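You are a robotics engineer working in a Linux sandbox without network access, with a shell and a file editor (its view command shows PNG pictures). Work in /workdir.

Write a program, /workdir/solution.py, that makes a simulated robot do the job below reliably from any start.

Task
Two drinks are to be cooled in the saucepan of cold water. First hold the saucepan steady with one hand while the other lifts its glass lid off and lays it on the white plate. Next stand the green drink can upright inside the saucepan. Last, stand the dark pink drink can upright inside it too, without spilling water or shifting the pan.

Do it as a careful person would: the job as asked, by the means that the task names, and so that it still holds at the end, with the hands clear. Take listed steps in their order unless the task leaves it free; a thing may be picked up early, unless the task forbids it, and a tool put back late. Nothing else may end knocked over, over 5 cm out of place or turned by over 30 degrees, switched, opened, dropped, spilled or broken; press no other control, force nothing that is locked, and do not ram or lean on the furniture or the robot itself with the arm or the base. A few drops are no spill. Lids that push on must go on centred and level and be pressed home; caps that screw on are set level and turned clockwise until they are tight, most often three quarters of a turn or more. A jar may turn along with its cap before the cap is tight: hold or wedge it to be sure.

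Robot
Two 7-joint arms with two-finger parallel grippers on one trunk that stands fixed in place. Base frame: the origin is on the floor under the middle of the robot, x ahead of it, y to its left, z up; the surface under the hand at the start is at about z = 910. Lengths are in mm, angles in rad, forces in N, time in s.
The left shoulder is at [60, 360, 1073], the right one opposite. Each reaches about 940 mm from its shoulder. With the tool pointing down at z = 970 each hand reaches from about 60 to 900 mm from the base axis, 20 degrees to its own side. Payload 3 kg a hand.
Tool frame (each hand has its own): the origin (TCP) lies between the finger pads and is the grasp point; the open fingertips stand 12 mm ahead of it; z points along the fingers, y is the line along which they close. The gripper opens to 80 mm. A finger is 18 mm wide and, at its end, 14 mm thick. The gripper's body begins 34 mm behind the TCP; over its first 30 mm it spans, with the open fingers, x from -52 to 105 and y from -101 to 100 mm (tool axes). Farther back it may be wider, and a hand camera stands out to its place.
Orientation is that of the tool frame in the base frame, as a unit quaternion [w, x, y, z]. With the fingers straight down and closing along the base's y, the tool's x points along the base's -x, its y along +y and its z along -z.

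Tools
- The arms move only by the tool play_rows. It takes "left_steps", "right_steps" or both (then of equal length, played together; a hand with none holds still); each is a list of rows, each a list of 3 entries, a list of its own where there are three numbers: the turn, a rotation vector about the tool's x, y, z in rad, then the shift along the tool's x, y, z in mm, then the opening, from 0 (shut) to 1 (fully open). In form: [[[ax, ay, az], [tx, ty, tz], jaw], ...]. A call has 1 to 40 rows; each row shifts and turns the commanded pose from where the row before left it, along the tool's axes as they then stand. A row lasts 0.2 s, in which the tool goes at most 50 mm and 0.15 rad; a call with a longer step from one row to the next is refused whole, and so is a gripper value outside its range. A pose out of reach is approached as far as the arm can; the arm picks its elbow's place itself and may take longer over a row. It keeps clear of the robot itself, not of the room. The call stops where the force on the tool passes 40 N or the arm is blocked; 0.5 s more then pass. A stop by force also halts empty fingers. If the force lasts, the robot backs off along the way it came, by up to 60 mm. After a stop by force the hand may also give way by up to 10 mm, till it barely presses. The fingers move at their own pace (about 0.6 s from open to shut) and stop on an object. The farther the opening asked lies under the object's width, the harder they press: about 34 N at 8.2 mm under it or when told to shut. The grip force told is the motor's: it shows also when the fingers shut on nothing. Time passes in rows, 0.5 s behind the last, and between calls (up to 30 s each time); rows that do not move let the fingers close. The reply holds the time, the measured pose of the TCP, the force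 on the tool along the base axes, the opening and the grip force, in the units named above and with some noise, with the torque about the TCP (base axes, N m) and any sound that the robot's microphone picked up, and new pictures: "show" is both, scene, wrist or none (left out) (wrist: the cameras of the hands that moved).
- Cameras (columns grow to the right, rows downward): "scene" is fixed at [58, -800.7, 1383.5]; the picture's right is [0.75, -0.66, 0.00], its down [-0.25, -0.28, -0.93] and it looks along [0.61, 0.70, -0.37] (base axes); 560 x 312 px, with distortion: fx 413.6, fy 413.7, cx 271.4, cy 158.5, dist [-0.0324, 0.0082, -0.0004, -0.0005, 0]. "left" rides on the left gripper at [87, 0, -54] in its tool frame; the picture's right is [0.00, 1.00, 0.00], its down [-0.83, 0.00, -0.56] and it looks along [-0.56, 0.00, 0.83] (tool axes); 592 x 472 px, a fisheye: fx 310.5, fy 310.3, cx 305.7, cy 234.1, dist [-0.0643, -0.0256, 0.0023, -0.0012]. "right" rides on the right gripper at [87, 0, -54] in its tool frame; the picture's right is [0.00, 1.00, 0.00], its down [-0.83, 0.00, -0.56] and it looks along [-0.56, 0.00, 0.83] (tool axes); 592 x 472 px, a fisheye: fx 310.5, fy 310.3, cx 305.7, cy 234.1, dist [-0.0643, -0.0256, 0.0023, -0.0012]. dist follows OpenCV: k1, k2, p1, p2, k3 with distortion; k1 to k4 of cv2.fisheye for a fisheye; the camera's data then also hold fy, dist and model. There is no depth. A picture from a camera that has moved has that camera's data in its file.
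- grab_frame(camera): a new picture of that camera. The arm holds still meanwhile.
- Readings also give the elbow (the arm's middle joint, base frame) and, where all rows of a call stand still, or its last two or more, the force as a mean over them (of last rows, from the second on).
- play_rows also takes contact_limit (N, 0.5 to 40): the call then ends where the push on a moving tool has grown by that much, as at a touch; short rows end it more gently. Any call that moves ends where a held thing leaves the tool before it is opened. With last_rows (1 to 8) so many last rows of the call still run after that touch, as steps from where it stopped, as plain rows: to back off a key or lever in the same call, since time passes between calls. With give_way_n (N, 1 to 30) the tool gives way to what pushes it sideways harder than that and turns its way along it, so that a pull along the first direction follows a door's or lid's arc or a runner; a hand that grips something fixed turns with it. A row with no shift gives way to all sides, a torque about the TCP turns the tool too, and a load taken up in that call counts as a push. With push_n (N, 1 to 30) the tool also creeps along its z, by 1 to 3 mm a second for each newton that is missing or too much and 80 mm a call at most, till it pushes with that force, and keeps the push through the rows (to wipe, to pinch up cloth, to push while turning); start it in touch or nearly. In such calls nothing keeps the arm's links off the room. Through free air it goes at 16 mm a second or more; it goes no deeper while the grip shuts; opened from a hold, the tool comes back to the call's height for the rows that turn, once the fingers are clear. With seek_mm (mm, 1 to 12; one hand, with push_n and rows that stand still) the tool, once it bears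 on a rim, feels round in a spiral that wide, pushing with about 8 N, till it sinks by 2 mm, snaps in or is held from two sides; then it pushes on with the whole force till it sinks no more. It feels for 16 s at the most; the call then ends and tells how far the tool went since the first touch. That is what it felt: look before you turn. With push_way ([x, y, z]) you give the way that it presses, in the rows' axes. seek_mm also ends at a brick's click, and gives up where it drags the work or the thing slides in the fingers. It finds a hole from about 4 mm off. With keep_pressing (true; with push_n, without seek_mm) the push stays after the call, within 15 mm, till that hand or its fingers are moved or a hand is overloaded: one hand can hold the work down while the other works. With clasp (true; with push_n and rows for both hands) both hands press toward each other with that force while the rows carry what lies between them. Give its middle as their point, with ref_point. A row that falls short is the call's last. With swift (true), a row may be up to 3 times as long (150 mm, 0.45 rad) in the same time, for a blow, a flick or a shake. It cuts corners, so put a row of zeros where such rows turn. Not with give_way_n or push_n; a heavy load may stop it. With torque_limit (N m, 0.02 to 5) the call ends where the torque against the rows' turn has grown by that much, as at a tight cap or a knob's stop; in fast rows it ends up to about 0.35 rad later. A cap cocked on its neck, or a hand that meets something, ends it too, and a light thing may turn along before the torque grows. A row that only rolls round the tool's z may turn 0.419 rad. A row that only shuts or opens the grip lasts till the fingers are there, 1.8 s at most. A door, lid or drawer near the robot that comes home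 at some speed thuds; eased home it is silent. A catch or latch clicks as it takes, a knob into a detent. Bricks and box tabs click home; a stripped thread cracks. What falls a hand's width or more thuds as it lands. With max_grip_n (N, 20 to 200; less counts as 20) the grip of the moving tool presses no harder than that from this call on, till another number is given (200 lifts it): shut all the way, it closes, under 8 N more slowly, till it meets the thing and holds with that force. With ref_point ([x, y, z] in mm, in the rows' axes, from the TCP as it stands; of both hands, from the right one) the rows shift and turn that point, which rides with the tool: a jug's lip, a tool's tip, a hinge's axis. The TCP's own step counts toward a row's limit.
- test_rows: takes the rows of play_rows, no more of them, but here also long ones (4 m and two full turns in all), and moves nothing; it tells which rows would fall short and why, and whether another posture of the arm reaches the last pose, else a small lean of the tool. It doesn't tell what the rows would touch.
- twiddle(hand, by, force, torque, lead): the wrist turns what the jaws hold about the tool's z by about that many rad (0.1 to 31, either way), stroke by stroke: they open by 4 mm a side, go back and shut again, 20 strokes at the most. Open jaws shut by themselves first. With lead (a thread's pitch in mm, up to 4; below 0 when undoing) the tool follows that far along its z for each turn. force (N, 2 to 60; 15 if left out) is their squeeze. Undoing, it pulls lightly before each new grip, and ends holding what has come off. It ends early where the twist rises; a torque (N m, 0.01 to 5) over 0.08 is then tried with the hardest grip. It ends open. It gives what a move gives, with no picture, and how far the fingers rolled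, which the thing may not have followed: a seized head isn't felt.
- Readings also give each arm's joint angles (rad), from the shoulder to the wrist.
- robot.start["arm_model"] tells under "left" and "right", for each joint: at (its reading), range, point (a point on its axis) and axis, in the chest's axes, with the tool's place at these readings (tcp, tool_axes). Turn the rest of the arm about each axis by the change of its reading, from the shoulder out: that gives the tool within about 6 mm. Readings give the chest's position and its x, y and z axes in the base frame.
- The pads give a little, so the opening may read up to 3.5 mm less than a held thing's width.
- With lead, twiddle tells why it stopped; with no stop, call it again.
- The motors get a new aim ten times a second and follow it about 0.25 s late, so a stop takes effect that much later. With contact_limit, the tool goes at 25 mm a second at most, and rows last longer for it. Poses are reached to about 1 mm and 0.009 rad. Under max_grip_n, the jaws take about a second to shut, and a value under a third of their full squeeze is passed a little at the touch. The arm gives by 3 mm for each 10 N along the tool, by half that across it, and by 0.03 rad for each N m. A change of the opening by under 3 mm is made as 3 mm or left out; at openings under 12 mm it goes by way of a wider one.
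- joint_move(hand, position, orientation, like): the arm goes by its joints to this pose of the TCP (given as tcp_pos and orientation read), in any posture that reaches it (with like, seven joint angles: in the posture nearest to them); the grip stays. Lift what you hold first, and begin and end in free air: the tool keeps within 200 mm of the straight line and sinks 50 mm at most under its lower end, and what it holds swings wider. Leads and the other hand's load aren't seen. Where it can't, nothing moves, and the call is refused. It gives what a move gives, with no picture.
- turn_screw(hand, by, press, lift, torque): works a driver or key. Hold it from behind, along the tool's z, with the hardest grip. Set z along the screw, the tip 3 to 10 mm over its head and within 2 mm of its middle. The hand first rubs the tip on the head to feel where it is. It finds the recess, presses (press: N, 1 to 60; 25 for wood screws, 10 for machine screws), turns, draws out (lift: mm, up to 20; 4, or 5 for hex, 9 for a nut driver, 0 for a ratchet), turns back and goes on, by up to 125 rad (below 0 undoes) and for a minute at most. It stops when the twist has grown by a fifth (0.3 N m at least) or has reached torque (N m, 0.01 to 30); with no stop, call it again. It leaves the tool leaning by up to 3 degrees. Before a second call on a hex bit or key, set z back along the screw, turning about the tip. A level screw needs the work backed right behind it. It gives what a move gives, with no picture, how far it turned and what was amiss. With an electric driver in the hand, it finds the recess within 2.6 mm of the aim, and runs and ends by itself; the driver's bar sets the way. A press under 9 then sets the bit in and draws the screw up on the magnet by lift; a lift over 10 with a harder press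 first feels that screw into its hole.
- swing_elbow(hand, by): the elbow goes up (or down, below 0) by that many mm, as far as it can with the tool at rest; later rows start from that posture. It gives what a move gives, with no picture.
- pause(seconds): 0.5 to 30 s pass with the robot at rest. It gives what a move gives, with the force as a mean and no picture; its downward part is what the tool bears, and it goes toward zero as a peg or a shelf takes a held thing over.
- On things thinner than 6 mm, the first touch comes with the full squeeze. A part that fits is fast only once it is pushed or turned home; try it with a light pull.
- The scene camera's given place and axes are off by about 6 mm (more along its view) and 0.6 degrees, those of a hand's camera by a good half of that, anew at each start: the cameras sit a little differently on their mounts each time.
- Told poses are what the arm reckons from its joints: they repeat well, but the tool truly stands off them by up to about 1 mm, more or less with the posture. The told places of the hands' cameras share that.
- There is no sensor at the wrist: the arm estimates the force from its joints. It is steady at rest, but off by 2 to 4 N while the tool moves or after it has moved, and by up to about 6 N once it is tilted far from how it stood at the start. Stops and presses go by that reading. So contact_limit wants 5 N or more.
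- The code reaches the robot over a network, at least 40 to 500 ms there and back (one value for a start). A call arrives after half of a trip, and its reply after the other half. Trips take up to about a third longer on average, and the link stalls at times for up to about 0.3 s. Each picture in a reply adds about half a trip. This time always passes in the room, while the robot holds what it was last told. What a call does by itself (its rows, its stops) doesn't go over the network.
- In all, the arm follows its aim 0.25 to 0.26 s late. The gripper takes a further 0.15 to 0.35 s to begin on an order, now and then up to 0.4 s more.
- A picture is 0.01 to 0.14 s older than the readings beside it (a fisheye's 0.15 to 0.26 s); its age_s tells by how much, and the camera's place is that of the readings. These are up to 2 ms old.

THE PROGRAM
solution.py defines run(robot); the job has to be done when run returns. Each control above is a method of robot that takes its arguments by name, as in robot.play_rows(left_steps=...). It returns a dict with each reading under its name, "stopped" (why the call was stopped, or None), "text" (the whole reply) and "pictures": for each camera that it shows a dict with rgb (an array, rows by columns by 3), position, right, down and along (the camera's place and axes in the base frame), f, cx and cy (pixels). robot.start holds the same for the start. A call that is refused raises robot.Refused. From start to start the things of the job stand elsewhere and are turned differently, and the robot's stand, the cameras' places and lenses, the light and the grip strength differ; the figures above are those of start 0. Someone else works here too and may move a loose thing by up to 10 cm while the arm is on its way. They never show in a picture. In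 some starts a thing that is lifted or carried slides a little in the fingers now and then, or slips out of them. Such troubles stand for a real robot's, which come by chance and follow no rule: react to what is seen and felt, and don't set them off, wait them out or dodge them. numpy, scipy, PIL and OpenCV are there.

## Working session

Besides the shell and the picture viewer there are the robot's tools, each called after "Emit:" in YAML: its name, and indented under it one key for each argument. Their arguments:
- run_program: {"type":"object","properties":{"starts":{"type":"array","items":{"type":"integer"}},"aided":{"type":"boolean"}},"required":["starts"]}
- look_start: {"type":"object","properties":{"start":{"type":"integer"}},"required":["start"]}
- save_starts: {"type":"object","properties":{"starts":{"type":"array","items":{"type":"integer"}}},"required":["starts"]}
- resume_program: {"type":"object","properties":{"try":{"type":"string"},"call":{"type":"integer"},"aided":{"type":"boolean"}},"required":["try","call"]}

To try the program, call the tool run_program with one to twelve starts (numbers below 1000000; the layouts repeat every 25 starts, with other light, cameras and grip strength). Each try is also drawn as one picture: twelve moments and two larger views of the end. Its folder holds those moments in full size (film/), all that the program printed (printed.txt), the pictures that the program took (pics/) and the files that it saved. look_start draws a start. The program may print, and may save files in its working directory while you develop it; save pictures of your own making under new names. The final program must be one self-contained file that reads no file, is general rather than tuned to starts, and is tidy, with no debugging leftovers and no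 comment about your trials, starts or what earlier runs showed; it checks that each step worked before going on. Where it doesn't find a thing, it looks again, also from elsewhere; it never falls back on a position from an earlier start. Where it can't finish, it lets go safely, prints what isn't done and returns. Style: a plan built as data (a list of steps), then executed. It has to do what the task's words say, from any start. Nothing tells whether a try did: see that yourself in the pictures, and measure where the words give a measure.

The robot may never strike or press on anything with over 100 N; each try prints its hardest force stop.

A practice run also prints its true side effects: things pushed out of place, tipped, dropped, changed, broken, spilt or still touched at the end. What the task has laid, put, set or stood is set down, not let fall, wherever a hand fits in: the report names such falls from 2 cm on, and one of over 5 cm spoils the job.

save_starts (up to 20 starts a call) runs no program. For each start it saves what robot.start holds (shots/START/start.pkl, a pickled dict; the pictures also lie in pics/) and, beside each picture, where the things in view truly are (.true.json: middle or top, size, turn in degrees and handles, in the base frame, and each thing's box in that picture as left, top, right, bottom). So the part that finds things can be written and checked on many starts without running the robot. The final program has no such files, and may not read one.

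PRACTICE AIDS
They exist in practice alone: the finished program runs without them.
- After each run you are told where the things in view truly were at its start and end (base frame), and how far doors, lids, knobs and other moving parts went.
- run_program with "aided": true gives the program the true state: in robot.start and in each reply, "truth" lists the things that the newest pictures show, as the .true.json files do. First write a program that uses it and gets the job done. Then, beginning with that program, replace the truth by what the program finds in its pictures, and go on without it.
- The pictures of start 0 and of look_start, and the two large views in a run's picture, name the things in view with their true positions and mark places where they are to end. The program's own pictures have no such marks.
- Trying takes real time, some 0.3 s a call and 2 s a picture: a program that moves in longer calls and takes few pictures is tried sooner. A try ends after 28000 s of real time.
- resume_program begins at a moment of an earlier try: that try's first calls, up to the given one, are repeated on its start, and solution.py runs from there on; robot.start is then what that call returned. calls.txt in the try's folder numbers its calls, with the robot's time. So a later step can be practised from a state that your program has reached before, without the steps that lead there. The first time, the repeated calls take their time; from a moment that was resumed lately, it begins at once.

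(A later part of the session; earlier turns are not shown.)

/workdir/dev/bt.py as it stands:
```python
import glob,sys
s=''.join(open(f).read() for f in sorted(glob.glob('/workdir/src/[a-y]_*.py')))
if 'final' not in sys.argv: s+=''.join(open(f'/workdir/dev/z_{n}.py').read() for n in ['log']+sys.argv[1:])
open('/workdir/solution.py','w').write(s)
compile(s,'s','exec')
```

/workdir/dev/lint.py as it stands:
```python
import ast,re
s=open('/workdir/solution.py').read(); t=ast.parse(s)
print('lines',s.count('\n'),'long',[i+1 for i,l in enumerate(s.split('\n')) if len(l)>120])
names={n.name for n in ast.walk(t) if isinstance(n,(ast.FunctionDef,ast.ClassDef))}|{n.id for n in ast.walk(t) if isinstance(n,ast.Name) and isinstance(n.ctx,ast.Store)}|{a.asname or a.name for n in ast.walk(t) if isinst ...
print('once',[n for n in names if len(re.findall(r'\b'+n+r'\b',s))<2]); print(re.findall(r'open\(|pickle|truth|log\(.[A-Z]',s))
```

Emit:
run_program:
  starts: [610024,605006,603020]
  aided: true

```text
start 610024: the program ran to its end; ended at 350 s after 129 calls; force stops 0; side effects: none; picture: runs/032_start610024/film.png
truly, at the start (base frame, mm): saucepan middle [509.0, -235.0, 959.0], turned 104.0 degrees; saucepan lid middle [530.0, -316.0, 1025.0], turned 104.0 degrees; greasy plate middle [786.0, 288.0, 920.0], turned -152.0 degrees; drink can middle [820.0, 100.0, 977.0], turned 90.0 degrees; saucepan top [530.0, -316.0, 915.0], turned 104.0 degrees; drink can middle [908.0, 97.0, 977.0], turned -142.0 degrees; dishwasher tablet middle [780.0, -290.0, 917.0], turned 90.0 degrees; dishwasher tablet middle [780.0, -230.0, 917.0], turned 115.0 degrees; dishwasher tablet middle [780.0, -170.0, 917.0], turned 140.0 degrees
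truly, at the end (base frame, mm): saucepan middle [510.0, -235.0, 959.0], turned 105.0 degrees; saucepan lid middle [787.0, 287.0, 952.0], turned -126.0 degrees; greasy plate middle [786.0, 288.0, 920.0], turned -152.0 degrees; drink can middle [512.0, -285.0, 982.0], turned 65.0 degrees; saucepan top [531.0, -315.0, 915.0], turned 105.0 degrees; drink can middle [554.0, -351.0, 982.0], turned -88.0 degrees; tap spout middle [892.0, 654.0, 1182.0], turned to 0.0 degrees (shut 0.0, open 60.0)
truly, parts that move: tap spout turns from 0 (shut) to 60 (open) degrees: 0 at the start, 0 to 0 on the way, 0 at the end; top kitchen sink unit drawer slides from 0 (shut) to 475 (open) mm: 0 at the start, 0 to 0 on the way, 0 at the end; second kitchen sink unit drawer slides from 0 (shut) to 475 (open) mm: 0 at the start, 0 to 0 on the way, 0 at the end; tap lever turns from 0 (shut) to 40 (open) degrees: -0 at the start, -0 to -0 on the way, -0 at the end
Done: the lid lies on the plate and both cans stand in the pan.

start 605006: the program ran to its end; ended at 354 s after 118 calls; force stops 0; side effects: none; picture: runs/032_start605006/film.png
truly, at the start (base frame, mm): saucepan middle [501.0, -257.0, 959.0], turned 121.0 degrees; saucepan lid middle [544.0, -328.0, 1025.0], turned 121.0 degrees; greasy plate middle [626.0, 278.0, 920.0], turned -41.0 degrees; drink can middle [847.0, 58.0, 977.0], turned -49.0 degrees; drink can middle [772.0, -100.0, 977.0], turned 1.0 degrees; dishwasher tablet middle [730.0, -291.0, 917.0], turned 90.0 degrees; dishwasher tablet middle [730.0, -231.0, 917.0], turned 115.0 degrees
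truly, at the end (base frame, mm): saucepan middle [501.0, -257.0, 959.0], turned 122.0 degrees; saucepan lid middle [627.0, 282.0, 952.0], turned -160.0 degrees; greasy plate middle [625.0, 277.0, 920.0], turned -40.0 degrees; drink can middle [582.0, -327.0, 982.0], turned -65.0 degrees; saucepan top [545.0, -327.0, 915.0], turned 122.0 degrees; drink can middle [506.0, -328.0, 982.0], turned 16.0 degrees; tap spout middle [842.0, 654.0, 1182.0], turned to 0.0 degrees (shut 0.0, open 60.0); dishwasher tablet middle [730.0, -231.0, 917.0], turned 115.0 degrees; dishwasher tablet middle [730.0, -291.0, 917.0], turned 90.0 degrees; dishwasher tablet middle [730.0, -171.0, 917.0], turned 140.0 degrees
truly, parts that move: top kitchen sink unit drawer slides from 0 (shut) to 475 (open) mm: 0 at the start, 0 to 0 on the way, 0 at the end; second kitchen sink unit drawer slides from 0 (shut) to 475 (open) mm: 0 at the start, 0 to 0 on the way, 0 at the end; tap lever turns from 0 (shut) to 40 (open) degrees: -0 at the start, -0 to -0 on the way, -0 at the end; tap spout turns from 0 (shut) to 60 (open) degrees: 0 at the start, 0 to 0 on the way, 0 at the end
Done: the lid lies on the plate and both cans stand in the pan.

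start 603020: the program ran to its end; ended at 295 s after 118 calls; force stops 0; side effects: none; picture: runs/032_start603020/film.png
truly, at the start (base frame, mm): saucepan middle [711.0, 188.0, 959.0], turned -19.0 degrees; saucepan lid middle [633.0, 216.0, 1025.0], turned -19.0 degrees; greasy plate middle [348.0, 666.0, 920.0], turned 104.0 degrees; drink can middle [637.0, 511.0, 977.0], turned -48.0 degrees; saucepan top [633.0, 216.0, 915.0], turned -19.0 degrees; drink can middle [878.0, 499.0, 977.0], turned -163.0 degrees
truly, at the end (base frame, mm): saucepan middle [712.0, 188.0, 959.0], turned -19.0 degrees; saucepan lid middle [348.0, 666.0, 952.0], turned 26.0 degrees; greasy plate middle [348.0, 666.0, 920.0], turned 104.0 degrees; drink can middle [601.0, 235.0, 982.0], turned -40.0 degrees; saucepan top [633.0, 216.0, 915.0], turned -19.0 degrees; drink can middle [665.0, 198.0, 982.0], turned 137.0 degrees
truly, parts that move: tap spout turns from 0 (shut) to 60 (open) degrees: 0 at the start, 0 to 0 on the way, 0 at the end; top kitchen sink unit drawer slides from 0 (shut) to 475 (open) mm: 0 at the start, 0 to 0 on the way, 0 at the end; second kitchen sink unit drawer slides from 0 (shut) to 475 (open) mm: 0 at the start, 0 to 0 on the way, 0 at the end
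Done: the lid lies on the plate and both cans stand in the pan.
```

```bash
cd /workdir && grep -h -E "PLAN_MOVE|SEEK|BAD|MOVED|SLIDE_BETWEEN [1-9]" runs/032_*/log.txt | cut -c1-170; python3 dev/lint.py
```

```text
SEEK ('lid', True, Thing(foot=array([631.6, 215.9, 996. ]), yaw=np.float64(0.0), fallen=False, lost=False, blur=inf))
SEEK ('plate', True, Thing(foot=array([346. , 667.4, 910. ]), yaw=np.float64(0.0), fallen=False, lost=False, blur=inf))
SEEK ('green can', True, Thing(foot=array([636.3, 511.6, 910. ]), yaw=np.float64(0.0), fallen=False, lost=False, blur=inf))
SEEK ('pink can', True, Thing(foot=array([874.4, 498.8, 910. ]), yaw=np.float64(0.0), fallen=False, lost=False, blur=inf))
PLAN_MOVE left green can c0.2 lean0 sl0 cam0.0
SEEK ('green can', True, Thing(foot=array([569.6, 523.2, 910. ]), yaw=np.float64(0.0), fallen=False, lost=False, blur=inf))
PLAN_MOVE left green can c0.9 lean28 sl0 cam-0.5
PLAN_MOVE left pink can c1.0 lean39 sl0 cam-0.6
SEEK ('pink can', True, Thing(foot=array([609.7, 504.7, 910. ]), yaw=np.float64(0.0), fallen=False, lost=False, blur=inf))
PLAN_MOVE left pink can c2.1 lean0 sl0 cam0.0
SEEK ('lid', True, Thing(foot=array([ 542.5, -328. ,  996. ]), yaw=np.float64(0.0), fallen=False, lost=False, blur=inf))
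SEEK ('plate', True, Thing(foot=array([626.5, 278.1, 910. ]), yaw=np.float64(0.0), fallen=False, lost=False, blur=inf))
SEEK ('green can', True, Thing(foot=array([845.1,  56.4, 910. ]), yaw=np.float64(0.0), fallen=False, lost=False, blur=inf))
SEEK ('pink can', True, Thing(foot=array([ 770.6, -101.3,  910. ]), yaw=np.float64(0.0), fallen=False, lost=False, blur=inf))
PLAN_MOVE left green can c0.4 lean20 sl0 cam-0.3
SEEK ('green can', True, Thing(foot=array([717. ,  23.4, 910. ]), yaw=np.float64(0.0), fallen=False, lost=False, blur=inf))
PLAN_MOVE right green can c1.1 lean17 sl0 cam-0.3
PLAN_MOVE right pink can c0.3 lean5 sl0 cam-0.1
SEEK ('pink can', True, Thing(foot=array([558.6, -55.4, 910. ]), yaw=np.float64(0.0), fallen=False, lost=False, blur=inf))
PLAN_MOVE right pink can c1.4 lean19 sl0 cam-0.3
SEEK ('lid', True, Thing(foot=array([ 529. , -317.2,  996. ]), yaw=np.float64(0.0), fallen=False, lost=False, blur=inf))
SEEK ('plate', True, Thing(foot=array([786.5, 282.8, 910. ]), yaw=np.float64(0.0), fallen=False, lost=False, blur=inf))
SEEK ('green can', True, Thing(foot=array([820.8,  97.5, 910. ]), yaw=np.float64(0.0), fallen=False, lost=False, blur=inf))
SEEK ('pink can', False, None)
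SEEK ('pink can', False, None)
SEEK ('pink can', True, Thing(foot=array([909.6,  92.2, 910. ]), yaw=np.float64(0.0), fallen=False, lost=False, blur=inf))
LOOK 7 aim  LID(529,-316)e1 PLA(799,295)MOVEDe15 GRE(818,100)e2 pan(529,-316,104d) pin(910,93)
LOOK 8 aim  LID(529,-316)e1 PLA(802,296)e18!BAD GRE(818,100)e2 pan(529,-316,104d) pin(910,93)
LOOK 11 line_up  lid(529,-316) PLA(787,286)MOVEDe2 GRE(818,100)e2 pan(529,-316,104d) PIN(910,93)e4
PLAN_MOVE left green can c0.3 lean13 sl0 cam-0.2
SEEK ('green can', True, Thing(foot=array([ 692.1, -110.2,  910. ]), yaw=np.float64(0.0), fallen=False, lost=False, blur=inf))
PLAN_MOVE left green can c1.0 lean30 sl0 cam-0.5
SLIDE_BETWEEN 1.0
PLAN_MOVE left pink can c0.8 lean33 sl0 cam-0.6
SEEK ('pink can', True, Thing(foot=array([646. ,  30.4, 910. ]), yaw=np.float64(0.0), fallen=False, lost=False, blur=inf))
PLAN_MOVE right pink can c2.5 lean13 sl0 cam-0.2
SLIDE_BETWEEN 1.0
SLIDE_BETWEEN 1.5
lines 1779 long [1735, 1737, 1744, 1752, 1753, 1754, 1755, 1766]
once ['__getattr__', 'time']
['pickle', 'open(', "log('P", 'truth', 'truth', 'truth', "log('L", "log('F", 'pickle', 'open(', "log('R"]
```

View /workdir/runs/032_start610024/film.png

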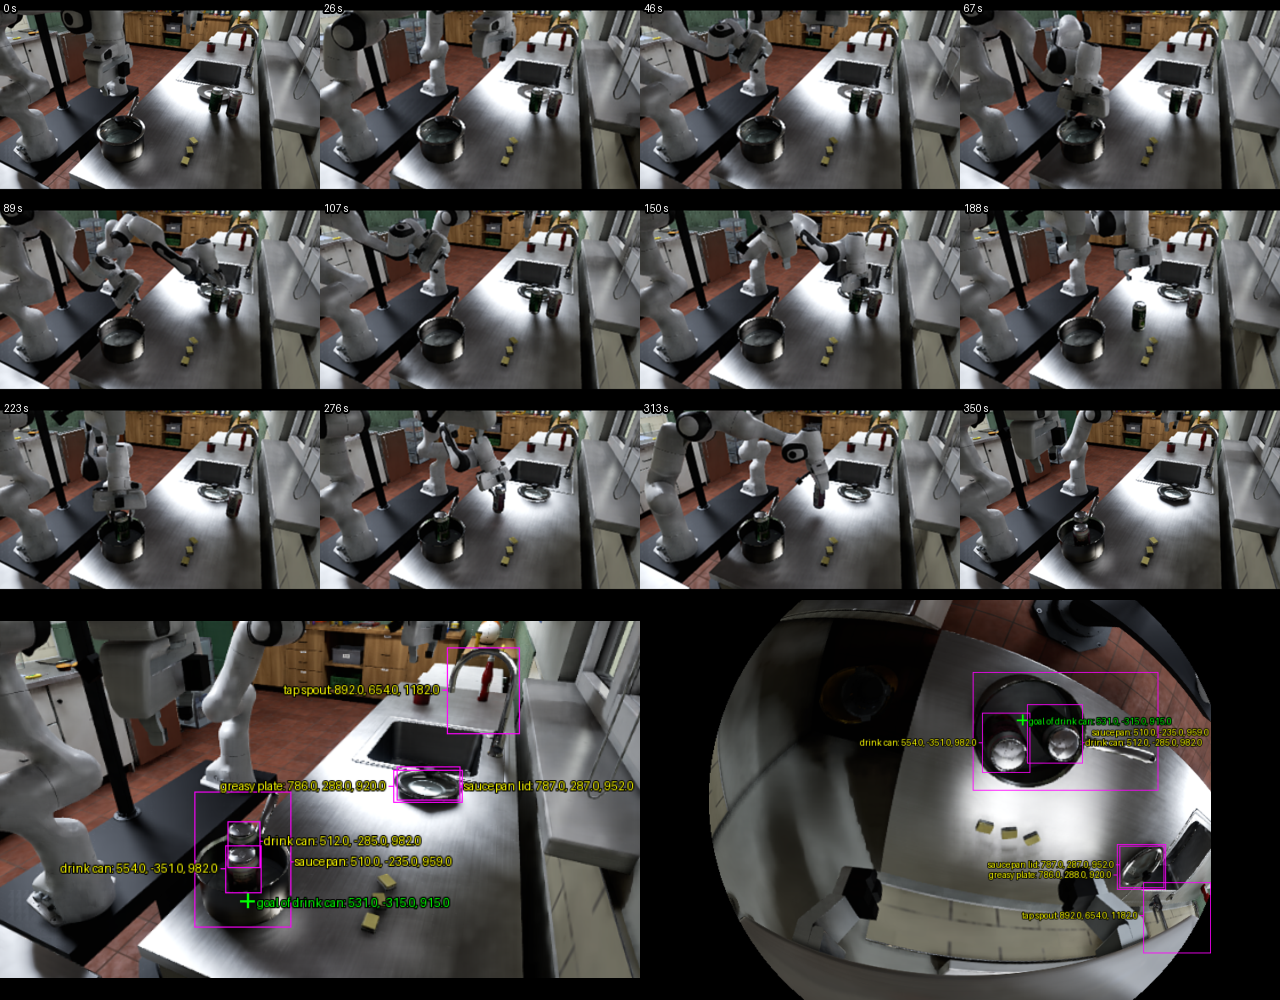

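```bash
cd /workdir && python3 dev/bt.py final && python3 dev/lint.py; ls runs | sed 's/.*start//' | sort -n | uniq | tr '\n' ' '
```

```text
lines 1715 long []
once []
[]
0 1 2 3 4 5 6 7 8 9 10 11 12 13 14 15 16 17 18 19 20 21 22 23 24 25 26 27 28 30 31 32 33 34 36 38 1022 2023 30002 41004 52005 63007 74012 85013 96016 100006 107020 110012 120014 130020 140024 150016 160004 170002 180007 190008 200015 210022 218001 301008 302023 303003 304010 305011 306013 307017 308018 309019 310021 311000 312009 329009 401001 402002 403004 404005 405006 406007 407012 408014 409015 410016 411020 412024 501000 502003 503008 504009 505010 506011 507013 508017 509018 510019 511022 512023 601010 602019 603020 604002 605006 606014 607016 608009 609012 610024 611004 612022 
```

Emit:
run_program:
  starts: [701006,702024,703014,704000,705001,706003,707005,708007,709008,710011,711013,712015]

```text
start 701006: the program ran to its end; ended at 264 s after 84 calls; force stops 0; side effects: none; picture: runs/033_start701006/film.png
truly, at the start (base frame, mm): saucepan middle [501.0, -256.0, 959.0], turned 121.0 degrees; saucepan lid middle [544.0, -328.0, 1025.0], turned 121.0 degrees; greasy plate middle [626.0, 278.0, 920.0], turned -41.0 degrees; drink can middle [847.0, 58.0, 977.0], turned -49.0 degrees; saucepan top [544.0, -328.0, 915.0], turned 121.0 degrees; drink can middle [772.0, -100.0, 977.0], turned 1.0 degrees; dishwasher tablet middle [730.0, -290.0, 917.0], turned 90.0 degrees; dishwasher tablet middle [730.0, -230.0, 917.0], turned 115.0 degrees; dishwasher tablet middle [730.0, -170.0, 917.0], turned 140.0 degrees
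truly, at the end (base frame, mm): saucepan middle [501.0, -256.0, 959.0], turned 121.0 degrees; saucepan lid middle [626.0, 281.0, 952.0], turned -104.0 degrees; greasy plate middle [627.0, 277.0, 920.0], turned -41.0 degrees; drink can middle [543.0, -290.0, 982.0], turned -92.0 degrees; drink can middle [546.0, -365.0, 982.0], turned 82.0 degrees; dishwasher tablet middle [730.0, -290.0, 917.0], turned 90.0 degrees; dishwasher tablet middle [730.0, -230.0, 917.0], turned 115.0 degrees; dishwasher tablet middle [730.0, -170.0, 917.0], turned 140.0 degrees; tap spout middle [842.0, 654.0, 1182.0], turned to 0.0 degrees (shut 0.0, open 60.0)
truly, parts that move: top kitchen sink unit drawer slides from 0 (shut) to 475 (open) mm: 0 at the start, 0 to 0 on the way, 0 at the end; second kitchen sink unit drawer slides from 0 (shut) to 475 (open) mm: 0 at the start, 0 to 0 on the way, 0 at the end; tap lever turns from 0 (shut) to 40 (open) degrees: -0 at the start, -0 to -0 on the way, -0 at the end; tap spout turns from 0 (shut) to 60 (open) degrees: 0 at the start, 0 to 0 on the way, 0 at the end
Done: the lid lies on the plate and both cans stand in the pan.

start 702024: the program ran to its end; ended at 236 s after 89 calls; force stops 0; side effects: none; picture: runs/033_start702024/film.png
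truly, at the start (base frame, mm): saucepan middle [509.0, -235.0, 959.0], turned 104.0 degrees; saucepan lid middle [530.0, -316.0, 1025.0], turned 104.0 degrees; greasy plate middle [786.0, 288.0, 920.0], turned -152.0 degrees; drink can middle [820.0, 100.0, 977.0], turned 90.0 degrees; saucepan top [530.0, -316.0, 915.0], turned 104.0 degrees; drink can middle [908.0, 97.0, 977.0], turned -142.0 degrees; dishwasher tablet middle [780.0, -230.0, 917.0], turned 115.0 degrees; dishwasher tablet middle [780.0, -290.0, 917.0], turned 90.0 degrees; dishwasher tablet middle [780.0, -170.0, 917.0], turned 140.0 degrees; top kitchen sink unit drawer middle [666.0, -148.0, 786.0], slid to 0.0 (shut 0.0, open 475.0)
truly, at the end (base frame, mm): saucepan middle [509.0, -235.0, 959.0], turned 105.0 degrees; saucepan lid middle [786.0, 288.0, 952.0], turned -151.0 degrees; greasy plate middle [786.0, 288.0, 920.0], turned -152.0 degrees; drink can middle [510.0, -349.0, 982.0], turned 113.0 degrees; saucepan top [530.0, -315.0, 915.0], turned 105.0 degrees; drink can middle [548.0, -283.0, 982.0], turned 118.0 degrees; tap spout middle [892.0, 654.0, 1182.0], turned to 0.0 degrees (shut 0.0, open 60.0)
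truly, parts that move: top kitchen sink unit drawer slides from 0 (shut) to 475 (open) mm: 0 at the start, 0 to 0 on the way, 0 at the end; second kitchen sink unit drawer slides from 0 (shut) to 475 (open) mm: 0 at the start, 0 to 0 on the way, 0 at the end; tap lever turns from 0 (shut) to 40 (open) degrees: -0 at the start, -0 to -0 on the way, -0 at the end; tap spout turns from 0 (shut) to 60 (open) degrees: 0 at the start, 0 to 0 on the way, 0 at the end
Done: the lid lies on the plate and both cans stand in the pan.

start 703014: the program ran to its end; ended at 251 s after 88 calls; force stops 0; side effects: none; picture: runs/033_start703014/film.png
truly, at the start (base frame, mm): saucepan middle [530.0, -257.0, 959.0], turned 109.0 degrees; saucepan lid middle [557.0, -336.0, 1025.0], turned 109.0 degrees; greasy plate middle [673.0, 235.0, 920.0], turned -114.0 degrees; drink can middle [718.0, -147.0, 977.0], turned 89.0 degrees; saucepan top [557.0, -336.0, 915.0], turned 109.0 degrees; drink can middle [891.0, -271.0, 977.0], turned 44.0 degrees; dishwasher tablet middle [730.0, -341.0, 917.0], turned 90.0 degrees; dishwasher tablet middle [730.0, -281.0, 917.0], turned 115.0 degrees; dishwasher tablet middle [730.0, -221.0, 917.0], turned 140.0 degrees
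truly, at the end (base frame, mm): saucepan middle [530.0, -257.0, 959.0], turned 109.0 degrees; saucepan lid middle [673.0, 233.0, 952.0], turned 170.0 degrees; greasy plate middle [673.0, 234.0, 920.0], turned -114.0 degrees; drink can middle [537.0, -302.0, 982.0], turned 70.0 degrees; drink can middle [575.0, -366.0, 982.0], turned 106.0 degrees; tap spout middle [842.0, 604.0, 1182.0], turned to 0.0 degrees (shut 0.0, open 60.0); dishwasher tablet middle [730.0, -341.0, 917.0], turned 90.0 degrees; dishwasher tablet middle [730.0, -281.0, 917.0], turned 115.0 degrees
truly, parts that move: top kitchen sink unit drawer slides from 0 (shut) to 475 (open) mm: 0 at the start, 0 to 0 on the way, 0 at the end; second kitchen sink unit drawer slides from 0 (shut) to 475 (open) mm: 0 at the start, 0 to 0 on the way, 0 at the end; tap lever turns from 0 (shut) to 40 (open) degrees: -0 at the start, -0 to -0 on the way, -0 at the end; tap spout turns from 0 (shut) to 60 (open) degrees: 0 at the start, 0 to 0 on the way, 0 at the end
Trying to hold the pan and lay its lid on the plate: the way planned for the right arm is not free.
Done: the lid lies on the plate and both cans stand in the pan.

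start 704000: the program ran to its end; ended at 237 s after 82 calls; force stops 0; side effects: none; picture: runs/033_start704000/film.png
truly, at the start (base frame, mm): saucepan middle [560.0, -330.0, 959.0], turned -52.0 degrees; saucepan lid middle [508.0, -265.0, 1025.0], turned -52.0 degrees; greasy plate middle [642.0, 200.0, 920.0], turned 168.0 degrees; drink can middle [840.0, 143.0, 977.0], turned 81.0 degrees; saucepan top [508.0, -265.0, 915.0], turned -52.0 degrees; drink can middle [787.0, -81.0, 977.0], turned -69.0 degrees; dishwasher tablet middle [780.0, -291.0, 917.0], turned 90.0 degrees; dishwasher tablet middle [780.0, -231.0, 917.0], turned 115.0 degrees; dishwasher tablet middle [780.0, -171.0, 917.0], turned 140.0 degrees; top kitchen sink unit drawer middle [666.0, -148.0, 786.0], slid to 0.0 (shut 0.0, open 475.0)
truly, at the end (base frame, mm): saucepan middle [559.0, -331.0, 959.0], turned -52.0 degrees; saucepan lid middle [643.0, 199.0, 952.0], turned -7.0 degrees; greasy plate middle [642.0, 200.0, 920.0], turned 168.0 degrees; drink can middle [525.0, -296.0, 982.0], turned 31.0 degrees; drink can middle [488.0, -230.0, 982.0], turned -109.0 degrees
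truly, parts that move: top kitchen sink unit drawer slides from 0 (shut) to 475 (open) mm: 0 at the start, 0 to 0 on the way, 0 at the end; second kitchen sink unit drawer slides from 0 (shut) to 475 (open) mm: 0 at the start, 0 to 0 on the way, 0 at the end
Done: the lid lies on the plate and both cans stand in the pan.

start 705001: the program ran to its end; ended at 206 s after 79 calls; force stops 0; side effects: none; picture: runs/033_start705001/film.png
truly, at the start (base frame, mm): saucepan middle [442.0, -141.0, 959.0], turned -94.0 degrees; saucepan lid middle [448.0, -58.0, 1025.0], turned -94.0 degrees; greasy plate middle [564.0, 270.0, 920.0], turned -8.0 degrees; drink can middle [786.0, 210.0, 977.0], turned -131.0 degrees; drink can middle [855.0, 75.0, 977.0], turned 2.0 degrees; dishwasher tablet middle [730.0, -181.0, 917.0], turned 115.0 degrees; dishwasher tablet middle [730.0, -121.0, 917.0], turned 140.0 degrees; dishwasher tablet middle [730.0, -241.0, 917.0], turned 90.0 degrees
truly, at the end (base frame, mm): saucepan middle [442.0, -141.0, 959.0], turned -94.0 degrees; saucepan lid middle [563.0, 270.0, 952.0], turned -58.0 degrees; greasy plate middle [564.0, 270.0, 920.0], turned -8.0 degrees; drink can middle [466.0, -89.0, 982.0], turned -164.0 degrees; drink can middle [426.0, -28.0, 982.0], turned -31.0 degrees
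truly, parts that move: top kitchen sink unit drawer slides from 0 (shut) to 475 (open) mm: 0 at the start, 0 to 0 on the way, 0 at the end; second kitchen sink unit drawer slides from 0 (shut) to 475 (open) mm: 0 at the start, 0 to 0 on the way, 0 at the end
Done: the lid lies on the plate and both cans stand in the pan.

start 706003: the program ran to its end; ended at 234 s after 84 calls; force stops 0; side effects: none; picture: runs/033_start706003/film.png
truly, at the start (base frame, mm): saucepan middle [356.0, -88.0, 959.0], turned -167.0 degrees; saucepan lid middle [437.0, -70.0, 1025.0], turned -167.0 degrees; greasy plate middle [492.0, 218.0, 920.0], turned 116.0 degrees; drink can middle [696.0, 76.0, 977.0], turned 93.0 degrees; drink can middle [677.0, 193.0, 977.0], turned 59.0 degrees; dishwasher tablet middle [730.0, -181.0, 917.0], turned 115.0 degrees; dishwasher tablet middle [730.0, -121.0, 917.0], turned 140.0 degrees; dishwasher tablet middle [730.0, -241.0, 917.0], turned 90.0 degrees
truly, at the end (base frame, mm): saucepan middle [356.0, -89.0, 959.0], turned -167.0 degrees; saucepan lid middle [493.0, 220.0, 952.0], turned -161.0 degrees; greasy plate middle [492.0, 218.0, 920.0], turned 116.0 degrees; drink can middle [418.0, -101.0, 982.0], turned 102.0 degrees; drink can middle [454.0, -39.0, 982.0], turned 19.0 degrees
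truly, parts that move: top kitchen sink unit drawer slides from 0 (shut) to 475 (open) mm: 0 at the start, 0 to 0 on the way, 0 at the end; second kitchen sink unit drawer slides from 0 (shut) to 475 (open) mm: 0 at the start, 0 to 0 on the way, 0 at the end
Done: the lid lies on the plate and both cans stand in the pan.

start 707005: the program ran to its end; ended at 240 s after 86 calls; force stops 0; side effects: none; picture: runs/033_start707005/film.png
truly, at the start (base frame, mm): saucepan middle [503.0, -316.0, 959.0], turned -180.0 degrees; saucepan lid middle [586.0, -315.0, 1025.0], turned -180.0 degrees; greasy plate middle [489.0, 122.0, 920.0], turned 101.0 degrees; drink can middle [737.0, 260.0, 977.0], turned 63.0 degrees; saucepan top [586.0, -315.0, 915.0], turned -180.0 degrees; drink can middle [892.0, -49.0, 977.0], turned 5.0 degrees; dishwasher tablet middle [730.0, -291.0, 917.0], turned 90.0 degrees; dishwasher tablet middle [730.0, -231.0, 917.0], turned 115.0 degrees
truly, at the end (base frame, mm): saucepan middle [503.0, -316.0, 959.0], turned -179.0 degrees; saucepan lid middle [490.0, 123.0, 952.0], turned -133.0 degrees; greasy plate middle [489.0, 122.0, 920.0], turned 101.0 degrees; drink can middle [569.0, -283.0, 982.0], turned 37.0 degrees; saucepan top [586.0, -315.0, 915.0], turned -179.0 degrees; drink can middle [605.0, -346.0, 982.0], turned 63.0 degrees; dishwasher tablet middle [730.0, -291.0, 917.0], turned 90.0 degrees; dishwasher tablet middle [730.0, -231.0, 917.0], turned 115.0 degrees
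truly, parts that move: top kitchen sink unit drawer slides from 0 (shut) to 475 (open) mm: 0 at the start, 0 to 0 on the way, 0 at the end; second kitchen sink unit drawer slides from 0 (shut) to 475 (open) mm: 0 at the start, 0 to 0 on the way, 0 at the end; tap spout turns from 0 (shut) to 60 (open) degrees: 0 at the start, 0 to 0 on the way, 0 at the end; tap lever turns from 0 (shut) to 40 (open) degrees: -0 at the start, -0 to -0 on the way, -0 at the end; kitchen window sash turns from 0 (shut) to 80 (open) degrees: 0 at the start, 0 to 0 on the way, 0 at the end
Done: the lid lies on the plate and both cans stand in the pan.

start 708007: the program ran to its end; ended at 194 s after 82 calls; force stops 0; side effects: none; picture: runs/033_start708007/film.png
truly, at the start (base frame, mm): saucepan middle [537.0, -248.0, 959.0], turned -26.0 degrees; saucepan lid middle [462.0, -212.0, 1025.0], turned -26.0 degrees; greasy plate middle [576.0, 234.0, 920.0], turned -79.0 degrees; drink can middle [775.0, 76.0, 977.0], turned -110.0 degrees; saucepan top [462.0, -212.0, 915.0], turned -26.0 degrees; drink can middle [961.0, -254.0, 977.0], turned 98.0 degrees; dishwasher tablet middle [780.0, -171.0, 917.0], turned 140.0 degrees; dishwasher tablet middle [780.0, -291.0, 917.0], turned 90.0 degrees
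truly, at the end (base frame, mm): saucepan middle [538.0, -246.0, 959.0], turned -24.0 degrees; saucepan lid middle [576.0, 234.0, 952.0], turned 11.0 degrees; greasy plate middle [576.0, 234.0, 920.0], turned -79.0 degrees; drink can middle [463.0, -176.0, 982.0], turned -169.0 degrees; drink can middle [460.0, -247.0, 982.0], turned 168.0 degrees
truly, parts that move: top kitchen sink unit drawer slides from 0 (shut) to 475 (open) mm: 0 at the start, 0 to 0 on the way, 0 at the end; second kitchen sink unit drawer slides from 0 (shut) to 475 (open) mm: 0 at the start, 0 to 0 on the way, 0 at the end
Done: the lid lies on the plate and both cans stand in the pan.

start 709008: the program ran to its end; ended at 388 s after 152 calls; force stops 0; side effects: none; picture: runs/033_start709008/film.png
truly, at the start (base frame, mm): saucepan middle [485.0, -147.0, 959.0], turned 18.0 degrees; saucepan lid middle [406.0, -172.0, 1025.0], turned 18.0 degrees; greasy plate middle [686.0, 278.0, 920.0], turned -93.0 degrees; drink can middle [841.0, 233.0, 977.0], turned -95.0 degrees; saucepan top [406.0, -172.0, 915.0], turned 18.0 degrees; drink can middle [910.0, -168.0, 977.0], turned -35.0 degrees; dishwasher tablet middle [730.0, -231.0, 917.0], turned 115.0 degrees; dishwasher tablet middle [730.0, -171.0, 917.0], turned 140.0 degrees; dishwasher tablet middle [730.0, -291.0, 917.0], turned 90.0 degrees; top kitchen sink unit drawer middle [616.0, -148.0, 786.0], slid to 0.0 (shut 0.0, open 475.0)
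truly, at the end (base frame, mm): saucepan middle [485.0, -145.0, 959.0], turned 18.0 degrees; saucepan lid middle [687.0, 280.0, 952.0], turned 30.0 degrees; greasy plate middle [685.0, 278.0, 920.0], turned -93.0 degrees; drink can middle [388.0, -142.0, 982.0], turned 176.0 degrees; drink can middle [425.0, -206.0, 982.0], turned -52.0 degrees
truly, parts that move: top kitchen sink unit drawer slides from 0 (shut) to 475 (open) mm: 0 at the start, 0 to 0 on the way, 0 at the end; second kitchen sink unit drawer slides from 0 (shut) to 475 (open) mm: 0 at the start, 0 to 0 on the way, 0 at the end; tap lever turns from 0 (shut) to 40 (open) degrees: -0 at the start, -0 to -0 on the way, -0 at the end; tap spout turns from 0 (shut) to 60 (open) degrees: 0 at the start, 0 to 0 on the way, 0 at the end
Trying to stand the pink can in the pan: the right hand was held up: stopped in row 5 (right hand): the held thing left the tool.
Trying to stand the pink can in the pan: the grip on the pink can is not sound.
Done: the lid lies on the plate and both cans stand in the pan.

start 710011: the program ran to its end; ended at 198 s after 81 calls; force stops 0; side effects: none; picture: runs/033_start710011/film.png
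truly, at the start (base frame, mm): saucepan middle [449.0, -103.0, 959.0], turned -104.0 degrees; saucepan lid middle [468.0, -22.0, 1025.0], turned -104.0 degrees; greasy plate middle [620.0, 223.0, 920.0], turned -1.0 degrees; drink can middle [744.0, 36.0, 977.0], turned -59.0 degrees; saucepan top [468.0, -22.0, 915.0], turned -104.0 degrees; drink can middle [739.0, -126.0, 977.0], turned -89.0 degrees; dishwasher tablet middle [730.0, -220.0, 917.0], turned 140.0 degrees; dishwasher tablet middle [730.0, -280.0, 917.0], turned 115.0 degrees; dishwasher tablet middle [730.0, -340.0, 917.0], turned 90.0 degrees
truly, at the end (base frame, mm): saucepan middle [447.0, -103.0, 959.0], turned -104.0 degrees; saucepan lid middle [620.0, 223.0, 952.0], turned -64.0 degrees; greasy plate middle [620.0, 223.0, 920.0], turned -1.0 degrees; drink can middle [501.0, -4.0, 982.0], turned -54.0 degrees; saucepan top [468.0, -22.0, 915.0], turned -104.0 degrees; drink can middle [436.0, -41.0, 982.0], turned -97.0 degrees; tap spout middle [842.0, 604.0, 1182.0], turned to 0.0 degrees (shut 0.0, open 60.0)
truly, parts that move: top kitchen sink unit drawer slides from 0 (shut) to 475 (open) mm: 0 at the start, 0 to 0 on the way, 0 at the end; second kitchen sink unit drawer slides from 0 (shut) to 475 (open) mm: 0 at the start, 0 to 0 on the way, 0 at the end; tap lever turns from 0 (shut) to 40 (open) degrees: -0 at the start, -0 to -0 on the way, -0 at the end; tap spout turns from 0 (shut) to 60 (open) degrees: 0 at the start, 0 to 0 on the way, 0 at the end
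Done: the lid lies on the plate and both cans stand in the pan.

start 711013: the program ran to its end; ended at 209 s after 83 calls; force stops 0; side effects: none; picture: runs/033_start711013/film.png
truly, at the start (base frame, mm): saucepan middle [591.0, -155.0, 959.0], turned 11.0 degrees; saucepan lid middle [509.0, -170.0, 1025.0], turned 11.0 degrees; greasy plate middle [631.0, 223.0, 920.0], turned 180.0 degrees; drink can middle [801.0, 339.0, 977.0], turned -126.0 degrees; saucepan top [509.0, -170.0, 915.0], turned 11.0 degrees; drink can middle [833.0, -16.0, 977.0], turned 3.0 degrees
truly, at the end (base frame, mm): saucepan middle [591.0, -155.0, 959.0], turned 10.0 degrees; saucepan lid middle [630.0, 223.0, 952.0], turned 59.0 degrees; greasy plate middle [631.0, 223.0, 920.0], turned -180.0 degrees; drink can middle [528.0, -202.0, 982.0], turned 175.0 degrees; drink can middle [490.0, -139.0, 982.0], turned -28.0 degrees; dishwasher tablet middle [830.0, -170.0, 917.0], turned 140.0 degrees; dishwasher tablet middle [830.0, -230.0, 917.0], turned 115.0 degrees
truly, parts that move: top kitchen sink unit drawer slides from 0 (shut) to 475 (open) mm: 0 at the start, 0 to 0 on the way, 0 at the end; second kitchen sink unit drawer slides from 0 (shut) to 475 (open) mm: 0 at the start, 0 to 0 on the way, 0 at the end; tap spout turns from 0 (shut) to 60 (open) degrees: 0 at the start, 0 to 0 on the way, 0 at the end; tap lever turns from 0 (shut) to 40 (open) degrees: -0 at the start, -0 to -0 on the way, -0 at the end
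Done: the lid lies on the plate and both cans stand in the pan.

start 712015: the program ran to its end; ended at 193 s after 82 calls; force stops 0; side effects: none; picture: runs/033_start712015/film.png
truly, at the start (base frame, mm): saucepan middle [356.0, -175.0, 959.0], turned -176.0 degrees; saucepan lid middle [439.0, -170.0, 1025.0], turned -176.0 degrees; greasy plate middle [777.0, 237.0, 920.0], turned 152.0 degrees; drink can middle [901.0, 7.0, 977.0], turned -178.0 degrees; saucepan top [439.0, -170.0, 915.0], turned -176.0 degrees; drink can middle [882.0, -259.0, 977.0], turned 130.0 degrees; dishwasher tablet middle [730.0, -290.0, 917.0], turned 90.0 degrees; dishwasher tablet middle [730.0, -230.0, 917.0], turned 115.0 degrees; dishwasher tablet middle [730.0, -170.0, 917.0], turned 140.0 degrees
truly, at the end (base frame, mm): saucepan middle [355.0, -176.0, 959.0], turned -176.0 degrees; saucepan lid middle [774.0, 236.0, 952.0], turned -35.0 degrees; greasy plate middle [777.0, 237.0, 920.0], turned 152.0 degrees; drink can middle [440.0, -132.0, 982.0], turned 109.0 degrees; drink can middle [435.0, -207.0, 982.0], turned -155.0 degrees; tap spout middle [842.0, 654.0, 1182.0], turned to 0.0 degrees (shut 0.0, open 60.0); dishwasher tablet middle [730.0, -230.0, 917.0], turned 115.0 degrees; dishwasher tablet middle [730.0, -290.0, 917.0], turned 90.0 degrees; dishwasher tablet middle [730.0, -170.0, 917.0], turned 140.0 degrees
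truly, parts that move: top kitchen sink unit drawer slides from 0 (shut) to 475 (open) mm: 0 at the start, 0 to 0 on the way, 0 at the end; second kitchen sink unit drawer slides from 0 (shut) to 475 (open) mm: 0 at the start, 0 to 0 on the way, 0 at the end; tap lever turns from 0 (shut) to 40 (open) degrees: -0 at the start, -0 to -0 on the way, -0 at the end; tap spout turns from 0 (shut) to 60 (open) degrees: 0 at the start, 0 to 0 on the way, 0 at the end
Done: the lid lies on the plate and both cans stand in the pan.
```

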